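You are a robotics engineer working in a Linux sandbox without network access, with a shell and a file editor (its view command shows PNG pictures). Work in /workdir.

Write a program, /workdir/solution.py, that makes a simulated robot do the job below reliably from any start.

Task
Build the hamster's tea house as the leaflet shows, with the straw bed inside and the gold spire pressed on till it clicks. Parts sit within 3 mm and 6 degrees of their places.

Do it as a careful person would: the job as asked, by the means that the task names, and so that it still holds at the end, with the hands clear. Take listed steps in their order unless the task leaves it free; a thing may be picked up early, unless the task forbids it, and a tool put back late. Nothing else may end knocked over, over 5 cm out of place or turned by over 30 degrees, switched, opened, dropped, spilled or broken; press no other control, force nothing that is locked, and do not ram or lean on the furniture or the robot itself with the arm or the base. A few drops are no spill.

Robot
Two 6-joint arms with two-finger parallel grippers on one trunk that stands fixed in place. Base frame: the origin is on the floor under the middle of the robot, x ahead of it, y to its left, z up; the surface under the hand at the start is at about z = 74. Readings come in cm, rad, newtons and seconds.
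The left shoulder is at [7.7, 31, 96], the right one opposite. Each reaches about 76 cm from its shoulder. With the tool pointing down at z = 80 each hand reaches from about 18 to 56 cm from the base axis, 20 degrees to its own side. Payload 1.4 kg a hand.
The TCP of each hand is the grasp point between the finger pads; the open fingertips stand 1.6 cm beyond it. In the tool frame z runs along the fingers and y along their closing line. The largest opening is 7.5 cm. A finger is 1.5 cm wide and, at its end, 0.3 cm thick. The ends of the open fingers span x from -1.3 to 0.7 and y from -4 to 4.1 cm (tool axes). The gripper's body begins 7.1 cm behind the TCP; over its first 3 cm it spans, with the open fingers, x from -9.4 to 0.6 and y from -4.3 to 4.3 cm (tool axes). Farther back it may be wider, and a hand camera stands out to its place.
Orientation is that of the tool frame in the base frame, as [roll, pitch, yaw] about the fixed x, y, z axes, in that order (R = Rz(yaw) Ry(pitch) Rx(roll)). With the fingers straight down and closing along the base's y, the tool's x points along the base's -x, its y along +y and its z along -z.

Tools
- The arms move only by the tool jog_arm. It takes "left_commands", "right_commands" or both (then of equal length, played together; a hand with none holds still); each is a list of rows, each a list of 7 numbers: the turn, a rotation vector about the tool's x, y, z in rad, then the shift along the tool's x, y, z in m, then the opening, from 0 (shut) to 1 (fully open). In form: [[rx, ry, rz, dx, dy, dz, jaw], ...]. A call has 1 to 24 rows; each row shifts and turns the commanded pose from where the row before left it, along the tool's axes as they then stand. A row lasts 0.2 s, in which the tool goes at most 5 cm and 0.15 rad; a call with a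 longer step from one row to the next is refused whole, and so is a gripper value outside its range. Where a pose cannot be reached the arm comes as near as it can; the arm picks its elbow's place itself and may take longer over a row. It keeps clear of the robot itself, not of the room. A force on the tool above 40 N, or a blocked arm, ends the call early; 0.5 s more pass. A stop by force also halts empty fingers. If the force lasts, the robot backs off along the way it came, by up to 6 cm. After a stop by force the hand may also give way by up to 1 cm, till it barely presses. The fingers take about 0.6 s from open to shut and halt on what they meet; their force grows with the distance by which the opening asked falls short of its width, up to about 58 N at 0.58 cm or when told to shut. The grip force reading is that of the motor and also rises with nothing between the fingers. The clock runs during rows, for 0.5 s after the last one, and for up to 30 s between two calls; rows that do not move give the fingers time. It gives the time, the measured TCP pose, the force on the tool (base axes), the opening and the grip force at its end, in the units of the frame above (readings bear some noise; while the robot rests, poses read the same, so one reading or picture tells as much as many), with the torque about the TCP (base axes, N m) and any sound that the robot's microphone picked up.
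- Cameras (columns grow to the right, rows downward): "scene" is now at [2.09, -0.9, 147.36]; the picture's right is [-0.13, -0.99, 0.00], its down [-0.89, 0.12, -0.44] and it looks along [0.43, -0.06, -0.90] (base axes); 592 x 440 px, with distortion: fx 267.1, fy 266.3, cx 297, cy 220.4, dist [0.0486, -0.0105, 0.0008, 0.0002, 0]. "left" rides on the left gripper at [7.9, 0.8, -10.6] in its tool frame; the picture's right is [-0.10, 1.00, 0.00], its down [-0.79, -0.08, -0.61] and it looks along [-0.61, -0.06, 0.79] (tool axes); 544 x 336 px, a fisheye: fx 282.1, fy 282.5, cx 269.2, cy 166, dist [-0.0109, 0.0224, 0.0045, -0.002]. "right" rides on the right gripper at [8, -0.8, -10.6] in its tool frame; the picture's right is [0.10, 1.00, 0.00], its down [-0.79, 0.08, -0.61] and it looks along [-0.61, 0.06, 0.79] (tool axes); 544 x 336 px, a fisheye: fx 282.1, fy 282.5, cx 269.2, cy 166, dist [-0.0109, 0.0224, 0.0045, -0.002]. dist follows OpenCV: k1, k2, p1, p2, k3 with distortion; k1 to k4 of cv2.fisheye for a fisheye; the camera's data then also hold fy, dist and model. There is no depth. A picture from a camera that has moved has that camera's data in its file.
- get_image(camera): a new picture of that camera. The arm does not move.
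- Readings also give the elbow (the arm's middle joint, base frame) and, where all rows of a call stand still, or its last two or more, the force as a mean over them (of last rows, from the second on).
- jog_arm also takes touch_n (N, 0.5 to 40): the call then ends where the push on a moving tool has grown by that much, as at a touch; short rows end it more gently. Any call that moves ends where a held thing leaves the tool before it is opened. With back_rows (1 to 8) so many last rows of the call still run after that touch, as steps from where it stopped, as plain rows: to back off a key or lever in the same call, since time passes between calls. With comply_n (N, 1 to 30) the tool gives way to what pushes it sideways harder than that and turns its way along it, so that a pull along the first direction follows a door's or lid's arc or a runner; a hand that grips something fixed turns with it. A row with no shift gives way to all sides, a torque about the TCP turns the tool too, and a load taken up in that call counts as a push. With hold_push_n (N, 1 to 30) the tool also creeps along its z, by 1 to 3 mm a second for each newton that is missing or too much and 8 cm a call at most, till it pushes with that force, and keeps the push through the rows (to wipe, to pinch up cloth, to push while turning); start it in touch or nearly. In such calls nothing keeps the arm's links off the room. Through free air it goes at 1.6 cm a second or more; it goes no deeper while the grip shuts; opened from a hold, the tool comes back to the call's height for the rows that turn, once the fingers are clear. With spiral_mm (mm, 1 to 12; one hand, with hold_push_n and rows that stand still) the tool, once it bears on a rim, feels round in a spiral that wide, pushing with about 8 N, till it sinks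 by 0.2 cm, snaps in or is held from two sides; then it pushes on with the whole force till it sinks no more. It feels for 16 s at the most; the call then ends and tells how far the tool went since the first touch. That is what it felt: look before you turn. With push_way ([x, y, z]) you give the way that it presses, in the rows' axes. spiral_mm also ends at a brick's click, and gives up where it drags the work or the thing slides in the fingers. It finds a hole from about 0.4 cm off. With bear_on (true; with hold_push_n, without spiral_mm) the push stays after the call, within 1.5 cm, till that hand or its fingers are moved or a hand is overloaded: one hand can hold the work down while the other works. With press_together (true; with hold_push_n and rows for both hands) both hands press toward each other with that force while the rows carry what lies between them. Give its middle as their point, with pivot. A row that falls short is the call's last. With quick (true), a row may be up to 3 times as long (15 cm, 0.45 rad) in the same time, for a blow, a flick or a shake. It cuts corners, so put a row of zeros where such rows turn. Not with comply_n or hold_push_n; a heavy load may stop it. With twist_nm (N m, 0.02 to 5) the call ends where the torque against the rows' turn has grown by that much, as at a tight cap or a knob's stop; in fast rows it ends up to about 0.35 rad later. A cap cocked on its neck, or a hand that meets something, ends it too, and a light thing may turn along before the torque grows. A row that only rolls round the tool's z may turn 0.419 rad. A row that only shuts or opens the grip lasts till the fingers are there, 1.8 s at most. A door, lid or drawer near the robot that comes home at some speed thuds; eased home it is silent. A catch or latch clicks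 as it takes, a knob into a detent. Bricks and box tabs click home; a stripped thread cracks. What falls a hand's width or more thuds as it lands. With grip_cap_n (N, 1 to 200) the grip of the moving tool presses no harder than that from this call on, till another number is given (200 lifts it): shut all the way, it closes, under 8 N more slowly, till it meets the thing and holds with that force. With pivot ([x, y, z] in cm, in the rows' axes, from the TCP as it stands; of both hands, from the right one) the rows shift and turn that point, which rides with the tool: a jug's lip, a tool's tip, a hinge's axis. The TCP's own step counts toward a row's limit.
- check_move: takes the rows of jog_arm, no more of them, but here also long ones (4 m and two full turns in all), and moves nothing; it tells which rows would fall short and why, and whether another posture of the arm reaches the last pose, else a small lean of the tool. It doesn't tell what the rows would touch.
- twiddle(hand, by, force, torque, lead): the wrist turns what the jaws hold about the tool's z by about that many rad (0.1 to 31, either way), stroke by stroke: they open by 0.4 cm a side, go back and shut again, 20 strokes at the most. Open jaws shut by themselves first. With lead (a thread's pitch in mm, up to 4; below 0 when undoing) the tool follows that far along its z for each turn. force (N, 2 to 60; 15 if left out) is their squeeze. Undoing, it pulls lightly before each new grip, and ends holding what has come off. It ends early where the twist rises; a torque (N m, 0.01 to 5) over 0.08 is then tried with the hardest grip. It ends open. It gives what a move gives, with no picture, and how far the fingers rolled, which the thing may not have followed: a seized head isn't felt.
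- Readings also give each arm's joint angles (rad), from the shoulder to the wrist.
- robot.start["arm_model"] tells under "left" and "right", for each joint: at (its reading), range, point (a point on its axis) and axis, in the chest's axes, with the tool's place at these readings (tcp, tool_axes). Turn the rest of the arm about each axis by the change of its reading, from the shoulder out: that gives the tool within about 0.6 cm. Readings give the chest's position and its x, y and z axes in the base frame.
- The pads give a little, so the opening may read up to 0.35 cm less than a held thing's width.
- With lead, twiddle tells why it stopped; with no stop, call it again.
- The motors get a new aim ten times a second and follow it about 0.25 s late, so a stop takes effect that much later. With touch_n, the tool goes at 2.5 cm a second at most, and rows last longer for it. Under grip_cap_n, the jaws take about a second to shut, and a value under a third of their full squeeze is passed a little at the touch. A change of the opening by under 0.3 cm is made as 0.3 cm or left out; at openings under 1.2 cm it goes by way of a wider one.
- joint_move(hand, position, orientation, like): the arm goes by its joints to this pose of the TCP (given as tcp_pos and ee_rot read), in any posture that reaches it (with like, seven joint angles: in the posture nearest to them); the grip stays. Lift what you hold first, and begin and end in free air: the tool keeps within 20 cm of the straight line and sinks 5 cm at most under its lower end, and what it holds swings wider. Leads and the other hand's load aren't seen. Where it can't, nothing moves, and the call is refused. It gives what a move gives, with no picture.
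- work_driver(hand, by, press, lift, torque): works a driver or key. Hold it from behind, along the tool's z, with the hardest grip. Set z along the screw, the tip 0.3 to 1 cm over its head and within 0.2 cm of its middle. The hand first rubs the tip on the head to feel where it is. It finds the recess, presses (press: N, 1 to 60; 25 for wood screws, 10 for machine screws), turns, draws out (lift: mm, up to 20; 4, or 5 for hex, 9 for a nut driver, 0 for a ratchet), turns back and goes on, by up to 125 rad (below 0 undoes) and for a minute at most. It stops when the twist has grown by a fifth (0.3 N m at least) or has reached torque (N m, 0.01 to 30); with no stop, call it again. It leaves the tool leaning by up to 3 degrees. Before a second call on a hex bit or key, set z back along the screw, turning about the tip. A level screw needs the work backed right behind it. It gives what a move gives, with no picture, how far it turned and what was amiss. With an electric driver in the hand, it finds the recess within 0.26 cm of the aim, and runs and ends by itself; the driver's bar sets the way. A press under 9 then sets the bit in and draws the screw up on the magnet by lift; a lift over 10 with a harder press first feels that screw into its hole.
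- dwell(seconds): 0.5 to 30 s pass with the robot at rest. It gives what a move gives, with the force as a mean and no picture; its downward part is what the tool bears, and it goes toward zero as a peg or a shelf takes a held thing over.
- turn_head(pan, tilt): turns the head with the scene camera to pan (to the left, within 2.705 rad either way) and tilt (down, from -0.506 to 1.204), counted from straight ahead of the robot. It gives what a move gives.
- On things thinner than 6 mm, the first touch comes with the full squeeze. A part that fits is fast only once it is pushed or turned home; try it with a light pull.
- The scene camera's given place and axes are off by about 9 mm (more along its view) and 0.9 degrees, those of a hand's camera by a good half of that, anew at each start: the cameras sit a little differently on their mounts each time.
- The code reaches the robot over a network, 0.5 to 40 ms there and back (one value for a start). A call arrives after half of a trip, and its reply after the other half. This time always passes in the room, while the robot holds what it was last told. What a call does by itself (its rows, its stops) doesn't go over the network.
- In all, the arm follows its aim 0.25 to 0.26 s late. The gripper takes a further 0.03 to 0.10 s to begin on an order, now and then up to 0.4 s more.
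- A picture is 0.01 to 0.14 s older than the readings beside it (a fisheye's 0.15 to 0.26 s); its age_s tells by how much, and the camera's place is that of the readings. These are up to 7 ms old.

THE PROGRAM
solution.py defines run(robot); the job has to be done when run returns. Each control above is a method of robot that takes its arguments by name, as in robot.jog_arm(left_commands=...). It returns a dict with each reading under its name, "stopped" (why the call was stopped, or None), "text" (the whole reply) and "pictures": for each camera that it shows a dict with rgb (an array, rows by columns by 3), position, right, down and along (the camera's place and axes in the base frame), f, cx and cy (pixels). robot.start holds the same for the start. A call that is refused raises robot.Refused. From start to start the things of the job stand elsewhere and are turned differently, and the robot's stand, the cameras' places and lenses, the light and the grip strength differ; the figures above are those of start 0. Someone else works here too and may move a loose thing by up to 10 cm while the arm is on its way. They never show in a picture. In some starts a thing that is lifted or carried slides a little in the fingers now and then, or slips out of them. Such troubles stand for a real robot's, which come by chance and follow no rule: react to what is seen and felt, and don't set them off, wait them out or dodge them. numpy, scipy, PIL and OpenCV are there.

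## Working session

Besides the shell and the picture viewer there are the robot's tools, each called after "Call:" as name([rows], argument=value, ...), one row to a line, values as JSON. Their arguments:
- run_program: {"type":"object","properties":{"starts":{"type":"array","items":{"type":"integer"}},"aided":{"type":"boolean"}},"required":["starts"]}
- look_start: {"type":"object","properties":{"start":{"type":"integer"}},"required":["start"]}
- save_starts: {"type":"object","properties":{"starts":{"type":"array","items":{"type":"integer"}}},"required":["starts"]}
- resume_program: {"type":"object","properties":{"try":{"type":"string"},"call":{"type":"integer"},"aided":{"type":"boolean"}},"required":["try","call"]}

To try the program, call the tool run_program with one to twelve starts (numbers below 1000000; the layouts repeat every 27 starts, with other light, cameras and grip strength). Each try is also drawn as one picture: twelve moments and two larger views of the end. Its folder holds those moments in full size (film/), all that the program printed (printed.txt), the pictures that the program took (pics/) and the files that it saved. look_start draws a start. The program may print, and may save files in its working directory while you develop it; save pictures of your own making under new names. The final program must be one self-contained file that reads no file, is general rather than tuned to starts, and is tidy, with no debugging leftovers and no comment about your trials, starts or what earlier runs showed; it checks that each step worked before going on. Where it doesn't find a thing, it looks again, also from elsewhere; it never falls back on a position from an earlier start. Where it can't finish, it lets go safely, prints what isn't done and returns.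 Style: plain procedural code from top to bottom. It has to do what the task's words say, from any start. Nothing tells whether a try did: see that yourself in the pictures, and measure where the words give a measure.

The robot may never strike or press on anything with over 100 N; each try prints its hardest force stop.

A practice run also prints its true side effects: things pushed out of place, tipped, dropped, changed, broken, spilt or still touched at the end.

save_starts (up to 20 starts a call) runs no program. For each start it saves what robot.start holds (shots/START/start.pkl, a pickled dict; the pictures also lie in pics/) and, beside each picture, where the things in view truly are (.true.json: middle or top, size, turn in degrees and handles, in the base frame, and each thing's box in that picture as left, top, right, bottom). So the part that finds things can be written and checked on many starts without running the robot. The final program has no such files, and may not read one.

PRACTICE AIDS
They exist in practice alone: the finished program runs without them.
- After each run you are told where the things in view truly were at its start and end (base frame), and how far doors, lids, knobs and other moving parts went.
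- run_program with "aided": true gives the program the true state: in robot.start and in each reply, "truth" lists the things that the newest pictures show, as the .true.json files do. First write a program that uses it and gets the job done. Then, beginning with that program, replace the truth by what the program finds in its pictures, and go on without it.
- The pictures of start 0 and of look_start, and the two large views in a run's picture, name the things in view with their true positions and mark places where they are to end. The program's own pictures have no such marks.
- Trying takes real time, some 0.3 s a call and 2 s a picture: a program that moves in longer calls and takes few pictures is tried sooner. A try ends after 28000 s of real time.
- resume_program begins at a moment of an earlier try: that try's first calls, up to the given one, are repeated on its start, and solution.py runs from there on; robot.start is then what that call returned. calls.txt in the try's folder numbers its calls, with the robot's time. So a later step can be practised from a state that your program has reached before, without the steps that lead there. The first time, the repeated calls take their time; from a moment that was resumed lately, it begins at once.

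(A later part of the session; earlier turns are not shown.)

View /workdir/v/a.png

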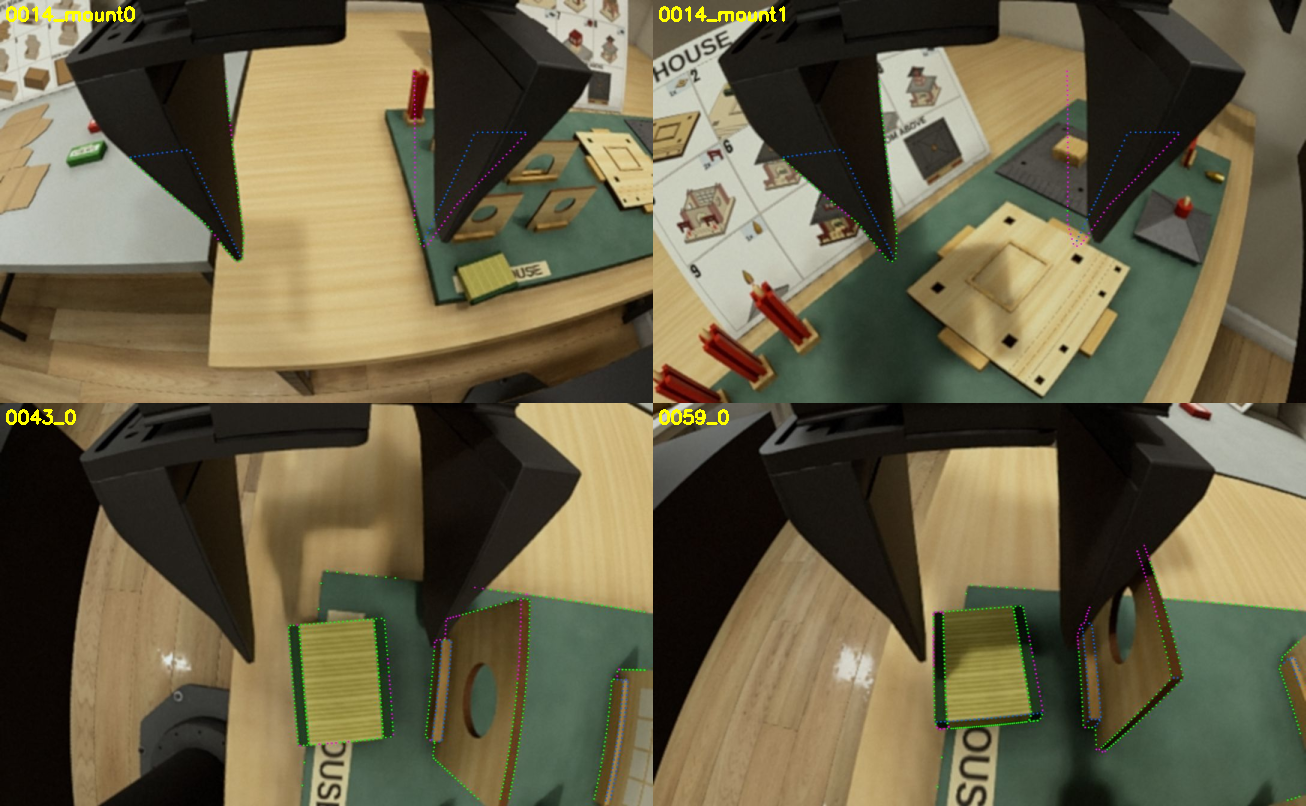

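```bash
cd /workdir; ls; wc -l src/*.py; cat build.py; cat sm.sh lg.sh
```

```text
T.pkl
V.pkl
an10.py
an11.py
an12.py
an13.py
an14.py
an4.py
an5.py
an6.py
an7.py
an8.py
an9.py
b1.py
b2.py
b3.py
b4.py
b5.py
b6.py
b7.py
build.py
c1.py
e1.py
e2.py
e3.py
e4.py
e5.py
e6.py
e7.py
e8.py
ed.py
exlib.py
fake.py
head.py
kin.py
kin2.py
lab.py
last.py
lay.py
lg.sh
lim.py
log.pkl
log.txt
mj.py
mkck.py
mod.py
mont.py
mot.py
off.py
ov.py
par.py
pics
plot.py
pr.py
q1.py
q2.py
q3.py
reach.py
rect.py
runs
shots
show.py
sm.sh
solution.py
src
src_018
src_024
src_028
src_old1
start0
t1.py
t10.py
t11.py
t12.py
t13.py
t14.py
t15.py
t16.py
t17.py
t18.py
t19.py
t2.py
t20.py
t3.py
t4.py
t5.py
t6.py
t7.py
t8.py
t9.py
tl.py
top.py
tri.py
v
vis.py
x1.py
x2.py
x3.py
x4.py
x5.py
x6.py
zm.py
zp.py
    70 src/dev.py
   100 src/p1_geo.py
   335 src/p2_vis.py
   160 src/p3_kit.py
   244 src/p4_arm.py
   373 src/p5_plan.py
   265 src/p6_see.py
   161 src/p7_pick.py
   215 src/p8_place.py
   199 src/p9_job.py
  2122 total
"""build.py [final] | [resume RUN CALL] [extra files]: makes solution.py from src/"""
import glob,sys,re,base64
def source(final=False,extra=()):
    out=[]
    for f in sorted(glob.glob('/workdir/src/p*.py')):
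        s=open(f).read()
        if final: s=''.join(l for l in s.splitlines(True) if not l.rstrip().endswith('#D'))
        out.append(s.rstrip('\n')+'\n\n\n')
        if not final and 'p1_' in f: out.append(open('/workdir/src/dev.py').read()+'\n\n')
    for f in extra: out.append(open(f).read()+'\n\n')
    return ''.join(out).rstrip('\n')+'\n'
if __name__=='__main__':
    a=sys.argv[1:]
    if a[:1]==['final']: s=source(True)
    elif a[:1]==['resume']:
        ck=glob.glob('runs/%s*/ck_%04d.pkl'%(a[1],int(a[2])))[0]
        s=source(False,a[3:])+"\nDEV['resume'] = %r; DEV['n'] = %d\n"%(base64.b64encode(open(ck,'rb').read()),int(a[2]))
    else: s=source(False,a)
    open('solution.py','w').write(s); compile(s,'solution.py','exec'); print(len(s.splitlines()),'lines')
#!/bin/bash
# sm.sh RUN : calls per step and troubles
for d in runs/$1*; do echo -n "${d##*start}: "; awk '/=====/{n=substr($1,2)+0; if(p!="") printf "%d%s ", n-p, (k>1?"(x" k ")":""); p=n; k=0} /\] lowered/{k++} /TROUBLE|STOP|REFUSED/{t=t "\n      " substr($0,1,110)} END{print "| real " r t} /===== end/{r=$(NF-2)}' $d/log.txt | head -${2:-8}; done
#!/bin/bash
# lg.sh RUN from to [exclude pattern]
awk -F'[][]' -v a=$2 -v b=$3 '/^\[[0-9]+\]/{on=($2+0>=a && $2+0<=b)} on' runs/$1*/log.txt | grep -v "guess\|  camera\|${4:-  miss}" | sed 's/np.float64//g; s/array//g; s/  */ /g; s/\[ /[/g; s/ \]/]/g; s/[(),]//g' | cut -c1-${5:-170}
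```

```bash
cd /workdir; cat src/p1_geo.py src/p2_vis.py
```

```text
"""Builds the hamster's tea house.

Lengths are in cm. The board's frame has its origin on the mat under the middle of the house's floor, x away from
the robot and z up. Cameras and parts are located by fitting the edges of the kit's solids to the pictures.
"""
import cv2
import numpy as np
from scipy.ndimage import gaussian_filter1d
from scipy.spatial import ConvexHull
from scipy.spatial.distance import cdist
from scipy.spatial.transform import Rotation

X, Y, Z = np.eye(3)
DOWN = np.diag([-1.0, 1, -1])
S = {}  # the robot, its arms and what is known of the things on the table


# ---------------------------------------------------------------- turns and the arms' geometry

def rotm(turn):
    angle = np.linalg.norm(turn) + 1e-12
    x, y, z = np.asarray(turn) / angle
    cross = np.array([[0, -z, y], [z, 0, -x], [-y, x, 0]])
    return np.eye(3) + np.sin(angle) * cross + (1 - np.cos(angle)) * cross @ cross


def rotv(R):
    return Rotation.from_matrix(R).as_rotvec()


def rx(a):
    return np.array([[1, 0, 0], [0, np.cos(a), -np.sin(a)], [0, np.sin(a), np.cos(a)]])


def ry(a):
    return np.array([[np.cos(a), 0, np.sin(a)], [0, 1, 0], [-np.sin(a), 0, np.cos(a)]])


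def rz(a):
    return np.array([[np.cos(a), -np.sin(a), 0], [np.sin(a), np.cos(a), 0], [0, 0, 1]])


def unit(vector):
    return vector / (np.linalg.norm(vector) + 1e-12)


def degrees_between(a, b):
    return np.degrees(np.arccos(np.clip(unit(a) @ unit(b), -1, 1)))


def chain(outer, inner):
    """The pose (R, t) that is `inner` in the frame of `outer`."""
    return outer[0] @ inner[0], inner[1] @ outer[0].T + outer[1]


def undo(pose):
    return pose[0].T, -pose[0].T @ pose[1]


def lifted(pose, height):
    return pose[0], pose[1] + height * Z


UPPER, FORE, CRANK, WRIST, TIP = 26.4, np.hypot(24.5, 6), np.arctan2(6, 24.5), 7.4, np.array([4.4, 0, 16.63])
Q_LOW = np.array([-2.5, -1.5, 0.45, -1.53, -1.5, -2.05])
Q_HIGH = np.array([2.5, 2.05, 3.0, 1.53, 1.5, 2.05])


def links(q):
    """Shoulder, elbow, the two wrist joints and the TCP from the arm's foot, with the wrist's and the tool's axes."""
    pan = rz(q[0])
    shoulder = 2 * pan[:, 0]
    elbow = shoulder + UPPER * pan @ ry(q[1])[:, 2]
    pitch_joint = elbow + FORE * pan @ ry(q[1] + q[2] - CRANK)[:, 2]
    wrist = pan @ ry(q[1] + q[2] + q[3] - np.pi)
    yaw_joint = pitch_joint - WRIST * wrist[:, 2]
    R = wrist @ rx(q[4]) @ rz(q[5]) @ DOWN
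    return shoulder, elbow, pitch_joint, yaw_joint, yaw_joint + R @ TIP, wrist, R


def forward(q):
    *_, t, _, R = links(q)
    return R, t


def inverse(R, t):
    """Joint angles for a tool pose, or for many, and how much farther the arm could stretch."""
    x, y, z = (t - R @ TIP).T
    pan, turn = np.arctan2(y, x), (R @ DOWN).T
    ahead, aside = np.cos(pan) * turn[:, 0] + np.sin(pan) * turn[:, 1], np.cos(pan) * turn[:, 1] - np.sin(pan) * turn[:, 0]
    pitch = np.arctan2(ahead[2], turn[2, 2])
    out, up = np.hypot(x, y) - 2 + WRIST * np.sin(pitch), z + WRIST * np.cos(pitch)
    span = np.hypot(out, up)
    elbow = np.arccos(np.clip((span ** 2 - UPPER ** 2 - FORE ** 2) / (2 * UPPER * FORE), -1, 1))
    lean = np.arctan2(out, up) - np.arctan2(FORE * np.sin(elbow), UPPER + FORE * np.cos(elbow))
    q = [pan, lean, elbow + CRANK, pitch + np.pi - lean - elbow - CRANK,
         -np.arcsin(np.clip(aside[2], -1, 1)), np.arctan2(aside[0], aside[1])]
    return np.array(q).T, UPPER + FORE - span


# ---------------------------------------------------------------- solids and rays

ANY, GREEN, WOOD, RED, DARK, GREY, GOLD, STRAW, BROWN, MOSS, WHITE, HAND = range(12)


def box(x0, x1, y0, y1, z0, z1):
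    return np.array([[x, y, z] for x in (x0, x1) for y in (y0, y1) for z in (z0, z1)], float)


def stack(*levels, at=(0, 0)):
    """Corners of a solid with rectangular sections (half x, half y, z)."""
    return np.array([[at[0] + i * a, at[1] + j * b, z] for a, b, z in levels for i in (-1, 1) for j in (-1, 1)], float)


def lathe(*levels, at=(0, 0), n=16):
    """Corners of a solid with round sections (radius, z)."""
    turn = (np.arange(n) + 0.5) * 2 * np.pi / n
    return np.array([[at[0] + r * np.cos(a), at[1] + r * np.sin(a), z] for r, z in levels for a in turn])


def shape(pieces):
    """Planes and edges of convex pieces (corners, colour); a colour may be given per axis."""
    planes, colours, edges, sides, first = [], [], [], [], 0
    for corners, colour in pieces:
        hull = ConvexHull(corners)
        eq = hull.equations
        face = np.argmax(np.abs(eq[:, None] - eq[None]).max(2) < 1e-4, axis=1)
        own = eq[np.unique(face)]
        planes.append(own)
        colours.append(np.broadcast_to(colour, 3)[np.abs(own[:, :3]).argmax(1)])
        for i, near in enumerate(hull.neighbors):
            for k, j in enumerate(near):
                if face[i] < face[j]:
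                    edges.append(np.delete(hull.simplices[i], k) + first)
                    sides.append([eq[i, :3], eq[j, :3]])
        first += len(corners)
    return dict(points=np.vstack([corners for corners, _ in pieces]), edges=np.array(edges), sides=np.array(sides),
                planes=planes, colours=colours, faces=np.vstack(planes), first=np.cumsum([0] + [len(p) for p in planes[:-1]]),
                lo=np.array([c.min(0) for c, _ in pieces]), hi=np.array([c.max(0) for c, _ in pieces]))


def outside(model, points):
    """How far at least each point lies outside a model."""
    beyond = points @ model['faces'][:, :3].T + model['faces'][:, 3]
    return np.maximum.reduceat(beyond, model['first'], axis=1).min(1)


def skin(model, spacing):
    """Points spread over a model's edges and faces."""
    points = [np.linspace(a, b, int(np.linalg.norm(b - a) / spacing) + 2) for a, b in model['points'][model['edges']]]
    for lo, hi, planes in zip(model['lo'], model['hi'], model['planes']):
        grid = np.meshgrid(*[np.linspace(a, b, int((b - a) / spacing) + 2) for a, b in zip(lo, hi)])
        grid = np.stack(grid, -1).reshape(-1, 3)
        depth = (grid @ planes[:, :3].T + planes[:, 3]).max(1)
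        points.append(grid[(depth < 1e-6) & (depth > -0.7 * spacing)])
    points = np.vstack(points)
    return points[np.unique(np.round(points / (0.6 * spacing)), axis=0, return_index=True)[1]]


def node(R=None, t=(0, 0, 0), model=None, parent=None):
    """A thing or a camera with its pose, in the board's frame or in its parent's."""
    return dict(R=np.eye(3) if R is None else np.array(R), t=np.array(t, float), model=model, parent=parent)


def world(thing):
    own = thing['R'], thing['t']
    return own if thing['parent'] is None else chain(world(thing['parent']), own)


def attach(thing, parent):
    """Makes a thing ride on another, or on none, without moving it."""
    thing['R'], thing['t'] = world(thing) if parent is None else chain(undo(world(parent)), world(thing))
    thing['parent'] = parent


def slab(eye, rays, lo, hi):
    """Which rays pass through which boxes."""
    with np.errstate(divide='ignore', invalid='ignore'):
        a, b = (lo - eye)[None] / rays[:, None], (hi - eye)[None] / rays[:, None]
    return np.maximum(np.minimum(a, b).max(2), 0) <= np.maximum(a, b).min(2)


def cast(things, eye, rays):
    """Distance, colour, normal and thing's number of what each ray meets first."""
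    far, colour = np.full(len(rays), 1e3), np.zeros(len(rays), int)
    normal, which = np.zeros((len(rays), 3)), np.full(len(rays), -1)
    for number, thing in enumerate(things):
        R, t = world(thing)
        m, e, d = thing['model'], (eye - t) @ R, rays @ R
        near = np.flatnonzero(slab(e, d, m['lo'].min(0)[None], m['hi'].max(0)[None])[:, 0])
        through = slab(e, d[near], m['lo'], m['hi'])
        for k in np.flatnonzero(through.any(0)):
            i, planes = near[through[:, k]], m['planes'][k]
            slope = d[i] @ planes[:, :3].T + 1e-12
            reach = -(planes[:, :3] @ e + planes[:, 3]) / slope
            enter = np.where(slope < 0, reach, -1e9)
            face, dist = enter.argmax(1), enter.max(1)
            hit = (dist > 0) & (dist <= np.where(slope > 0, reach, 1e9).min(1)) & (dist < far[i])
            i, face = i[hit], face[hit]
            far[i], colour[i], which[i] = dist[hit], m['colours'][k][face], number
            normal[i] = planes[face, :3] @ R.T
    return far, colour, normal, which


# ---------------------------------------------------------------- cameras and colours

def bend(lens, angle):
    """Picture radius, in focal lengths, of a ray at this angle from the camera's axis."""
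    k = lens['dist']
    if lens['model'] == 'fisheye':
        return angle * (1 + k[0] * angle ** 2 + k[1] * angle ** 4 + k[2] * angle ** 6 + k[3] * angle ** 8)
    r = np.tan(np.minimum(angle, 1.1))
    return r * (1 + k[0] * r ** 2 + k[1] * r ** 4)


def project(view, points):
    R, t = world(view)
    local, lens = (points - t) @ R, view['lens']
    r = np.hypot(local[..., 0], local[..., 1]) + 1e-9
    scale = bend(lens, np.minimum(np.arctan2(r, local[..., 2]), 1.5)) / r
    return local[..., :2] * scale[..., None] * [lens['f'], lens['fy']] + [lens['cx'], lens['cy']]


def rays_of(view, pixels):
    lens = view['lens']
    flat = (np.asarray(pixels, float) - [lens['cx'], lens['cy']]) / [lens['f'], lens['fy']]
    r = np.hypot(flat[..., 0], flat[..., 1]) + 1e-9
    table = np.linspace(0, 1.5 if lens['model'] == 'fisheye' else 1.1, 600)
    angle = np.interp(r, bend(lens, table), table)
    local = np.concatenate([flat * (np.sin(angle) / r)[..., None], np.cos(angle)[..., None]], -1)
    return local @ world(view)[0].T


def inside(view, pixels, margin=3):
    rows, columns = view['rgb'].shape[:2]
    return ((pixels >= margin) & (pixels <= [columns - 1 - margin, rows - 1 - margin])).all(-1)


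def lookup(image, pixels):
    pixels = pixels.astype(np.float32)
    return cv2.remap(image, pixels[..., 0], pixels[..., 1], cv2.INTER_LINEAR, borderMode=cv2.BORDER_REPLICATE)


def ramp(value, zero, one):
    return np.clip((value - zero) / (one - zero), 0, 1)


def colour_maps(rgb):
    """How well each pixel fits each of the kit's colours, from 0 to 1."""
    r, g, b = np.moveaxis(cv2.GaussianBlur(rgb, (0, 0), 0.7), 2, 0)
    warm, blue, light = np.log((r + 8) / (g + 8)), np.log((b + 8) / (g + 8)), np.maximum(r, g)
    maps = np.zeros((HAND + 1,) + r.shape, np.float32)
    maps[GREEN] = ramp(warm, -0.07, -0.18) * ramp(blue, -0.62, -0.45)
    maps[WOOD] = ramp(warm, -0.06, 0.03) * ramp(warm, 0.62, 0.42) * ramp(blue, -0.12, -0.25) * ramp(light, 35, 75)
    maps[RED] = ramp(warm, 0.5, 0.9)
    maps[DARK] = ramp(light, 100, 45) * (1 - maps[GREEN])
    maps[GREY] = ramp(np.abs(warm - 0.04), 0.25, 0.13) * ramp(np.abs(blue), 0.35, 0.2) * ramp(light, 190, 150)
    maps[GOLD] = ramp(blue, -0.6, -0.95) * ramp(warm, 0.1, 0.2) * ramp(warm, 0.8, 0.6)
    maps[STRAW] = ramp(blue, -0.45, -0.65) * ramp(warm + 0.35 * blue, -0.04, -0.12) * ramp(warm, -0.25, -0.12)
    maps[BROWN] = ramp(warm, 0.3, 0.5) * ramp(warm, 1.2, 0.9)
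    maps[MOSS] = ramp(warm, -0.15, -0.35) * ramp(blue, -0.35, -0.55)
    maps[WHITE] = ramp(blue, -0.22, -0.12) * ramp(light, 100, 140)
    maps[HAND] = ramp(light, 105, 70) * ramp(warm, -0.25, -0.1) * ramp(warm, 0.7, 0.5)
    return maps


# ---------------------------------------------------------------- fitting edges

def outline(view, things, wanted, spacing=4.0):
    """Points on the visible edges of the wanted things, with their normals in the picture and the colours beside them."""
    eye, parts = world(view)[1], []
    for number, thing in enumerate(things):
        if not any(thing is w for w in wanted):
            continue
        R, t = world(thing)
        m = thing['model']
        a, b = (m['points'][m['edges'][:, k]] @ R.T + t for k in (0, 1))
        facing = np.einsum('ekc,ec->ek', m['sides'] @ R.T, eye - a) > 0
        sharp = (m['sides'][:, 0] * m['sides'][:, 1]).sum(1) < 0.88
        seen = np.flatnonzero(facing.any(1) & (sharp | ~facing.all(1)))
        curve = project(view, a[seen, None] + (b - a)[seen, None] * np.linspace(0, 1, 5)[:, None])
        length = np.linalg.norm(np.diff(curve, axis=1), axis=2).sum(1)
        count = np.where(length > 1.5, np.clip(np.round(length / spacing), 1, 60), 0).astype(int)
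        edge = np.repeat(seen, count)
        share = (np.arange(count.sum()) - np.repeat(np.cumsum(count) - count, count) + 0.5) / np.repeat(count, count)
        parts.append((a[edge] + (b - a)[edge] * share[:, None], (b - a)[edge], np.full(len(edge), number), edge, share))
    point, along, number, edge, share = (np.concatenate(column) for column in zip(*parts))
    pixel = project(view, point)
    tangent = project(view, point + along * 1e-3) - pixel
    tangent /= np.linalg.norm(tangent, axis=1)[:, None] + 1e-12
    lines = dict(point=point, number=number, edge=edge, share=share, pixel=pixel, normal=tangent[:, ::-1] * [1, -1])
    lines = {key: value[inside(view, pixel, 4)] for key, value in lines.items()}
    steps = np.array([-0.4, 0.4, -1.8, 1.8, -4.5, 4.5])
    probes = lines['pixel'][:, None] + lines['normal'][:, None] * steps[:, None]
    far, colour, normal, which = cast(things, eye, rays_of(view, probes.reshape(-1, 2)))
    far, colour, which = (v.reshape(-1, 6) for v in (far, colour, which))
    normal = normal.reshape(-1, 6, 3)
    depth = np.linalg.norm(lines['point'] - eye, axis=1)[:, None]
    own = (which[:, :2] == lines['number'][:, None]) & (np.abs(far[:, :2] - depth) < 0.25 + 0.01 * depth)
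    differ = ((colour[:, 0] != colour[:, 1]) | ((normal[:, 0] * normal[:, 1]).sum(1) < 0.88)
              | (np.abs(far[:, 0] - far[:, 1]) > 0.5))
    keep = own.any(1) & (far[:, :2] > depth - 0.6).all(1) & differ & (colour[:, :2] == colour[:, 2:4]).all(1)
    keep &= (colour != HAND).all(1) | (own & (colour[:, :2] == HAND)).any(1)
    lines['colour'] = colour[:, :2]
    return {key: value[keep] for key, value in lines.items()}


def edge_scores(view, lines, reach):
    """For each line, how much each half-pixel step along it looks like its edge, and the edge's finer place there."""
    steps = np.arange(-2 * reach - 4, 2 * reach + 5) / 2
    normal = lines['normal'][:, None]
    pixels = lines['pixel'][:, None] + normal * steps[:, None]
    profile = sum(lookup(view['rgb'], pixels + normal[..., ::-1] * [k, -k]) for k in (-1, 0, 1)) / 3
    profile = gaussian_filter1d(profile, 1.0, axis=1)
    slope = np.linalg.norm(profile[:, 2:] - profile[:, :-2], axis=2)
    before, here, after = slope[:, 2:-4], slope[:, 3:-3], slope[:, 4:-2]
    finer = steps[4:-4] + 0.25 * np.clip((before - after) / np.minimum(before - 2 * here + after, -1e-6), -1, 1)
    strength = ramp(here / (profile[:, 4:-4].max(2) + 25), 0.03, 0.16) * (here >= before) * (here > after)
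    change = np.zeros_like(here)
    for colour in range(1, HAND + 1):
        for side, sign in ((0, 1), (1, -1)):
            i = np.flatnonzero(lines['colour'][:, side] == colour)
            if len(i):
                fits = lookup(view['maps'][colour], pixels[i])
                change[i] += sign * (fits[:, :-8] - fits[:, 8:])
    change[(lines['colour'] != ANY).all(1)] *= 0.65
    change[lines['colour'][:, 0] == lines['colour'][:, 1]] = 0.15
    return strength * np.clip(change, 0, 1) * inside(view, pixels[:, 4:-4], 2), finer


def leeway(shift, turn):
    """The spread of a pose that may be off by so many cm and degrees along each axis."""
    return np.diag(np.r_[np.broadcast_to(shift, 3), np.radians(np.broadcast_to(turn, 3))])


def loosen(thing, spread, pivot):
    """Lets a fit move a thing within a spread round a pivot, both given in its parent's frame."""
    thing['prior'], thing['step'] = (thing['R'], thing['t'], np.array(pivot, float), spread), np.zeros(6)
    thing['cover'] = spread @ spread.T
    return thing


def set_step(thing, step):
    R, t, pivot, spread = thing['prior']
    move = spread @ step
    turn = rotm(move[3:])
    thing['step'], thing['R'], thing['t'] = step, turn @ R, pivot + turn @ (t - pivot) + move[:3]


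def carries(carrier, thing):
    return thing is not None and (thing is carrier or carries(carrier, thing['parent']))


def line_slopes(view, things, lines, free):
    """How far each line's edge moves in the picture for a step of each free thing."""
    pull = np.stack([((project(view, lines['point'] + 1e-3 * axis) - lines['pixel']) * lines['normal']).sum(1)
                     for axis in np.eye(3)], 1) * 1e3
    blocks = []
    for mover in free:
        R, t = world(mover['parent'] or node())
        _, _, pivot, spread = mover['prior']
        sign = np.array([carries(mover, thing) for thing in things], float)[lines['number']] - carries(mover, view)
        lever = lines['point'] - t - R @ (pivot + spread[:3] @ mover['step'])
        blocks.append(sign[:, None] * np.hstack([pull @ R, np.cross(lever, pull) @ R]) @ spread)
    return np.hstack(blocks)


def gather(jobs, free, reach, spacing):
    """Edge evidence of all jobs (view, things in it, things to use)."""
    found = []
    for job, (view, things, wanted) in enumerate(jobs):
        lines = outline(view, things, wanted, spacing)
        if len(lines['point']):
            lines['score'], lines['finer'] = edge_scores(view, lines, reach)
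            lines['slopes'] = line_slopes(view, things, lines, free)
            lines['job'] = np.full(len(lines['point']), job)
            found.append(lines)
    return {key: np.concatenate([lines[key] for lines in found]) for key in found[0]} if found else None


def search(lines, start, reach):
    """The step that brings most lines onto edges, by narrowing random trials."""
    dice = np.random.default_rng(0)
    pick = dice.permutation(np.flatnonzero(lines['colour'][:, 0] != lines['colour'][:, 1]))[:500]
    if len(pick) < 6:
        return np.zeros_like(start)
    slopes, rows = lines['slopes'][pick], np.arange(len(pick))
    size = len(start)
    mean = np.zeros(size)
    cover = np.linalg.inv(np.eye(size) + slopes.T @ slopes / len(pick) / (0.45 * reach) ** 2)
    for blur in np.geomspace(max(reach / 5, 1.5), 1.0, 6):
        smooth = np.pad(gaussian_filter1d(lines['score'][pick], 2 * blur, axis=1, mode='constant'), ((0, 0), (1, 1)))
        smooth = np.minimum(smooth * 5 * blur, 1)
        trials = mean + dice.standard_normal((900, size)) @ np.linalg.cholesky(cover + 1e-9 * np.eye(size)).T
        at = np.clip(np.round(2 * (trials @ slopes.T + reach)) + 1, 0, smooth.shape[1] - 1).astype(int)
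        merit = smooth[rows, at].mean(1) - 0.004 * ((trials + start) ** 2).sum(1)
        best = trials[np.argsort(-merit)[:45]]
        mean, cover = best.mean(0), 1.2 * np.cov(best.T) + 0.03 * cover
    return mean


def settle(lines, start, step, widths):
    """Weighted least squares onto the nearest good edge of each line."""
    slopes, rows = lines['slopes'], np.arange(len(lines['slopes']))
    for width in widths:
        miss = lines['finer'] - (slopes @ step)[:, None]
        weight = lines['score'] / (1 + (miss / width) ** 2) ** 2
        best = weight.argmax(1)
        weight = weight[rows, best] / max(width, 0.8) ** 2
        firm = slopes.T @ (slopes * weight[:, None]) + np.eye(len(start))
        step = np.linalg.solve(firm, slopes.T @ (weight * lines['finer'][rows, best]) - start)
    lines['miss'] = lines['finer'][rows, best] - slopes @ step
    lines['weight'] = weight
    lines['met'] = (lines['score'][rows, best] > 0.2) & (np.abs(lines['miss']) < 1.2)
    lines['clear'] = lines['colour'][:, 0] != lines['colour'][:, 1]
    return step, firm


def fit(jobs, free, reach=12, spacing=4.0):
    """Moves the free things till the models' edges lie on the pictures'. Gives the lines of the last round."""
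    lines = None
    for span in [r for r in (reach, reach // 2) if r > 5] + [4, 3]:
        lines = gather(jobs, free, span, spacing if span < 5 else 1.5 * spacing)
        if lines is None:
            break
        start = np.concatenate([thing['step'] for thing in free])
        step = search(lines, start, span) if span > 5 else np.zeros_like(start)
        step, firm = settle(lines, start, step, (2.5, 2, 1.5, 1.5) if span > 3 else (1.2, 1.0, 0.8, 0.8))
        cover = np.linalg.inv(firm)
        for k, thing in enumerate(free):
            set_step(thing, (start + step)[6 * k:6 * k + 6])
            thing['cover'] = thing['prior'][3] @ cover[6 * k:6 * k + 6, 6 * k:6 * k + 6] @ thing['prior'][3].T
    return lines
```

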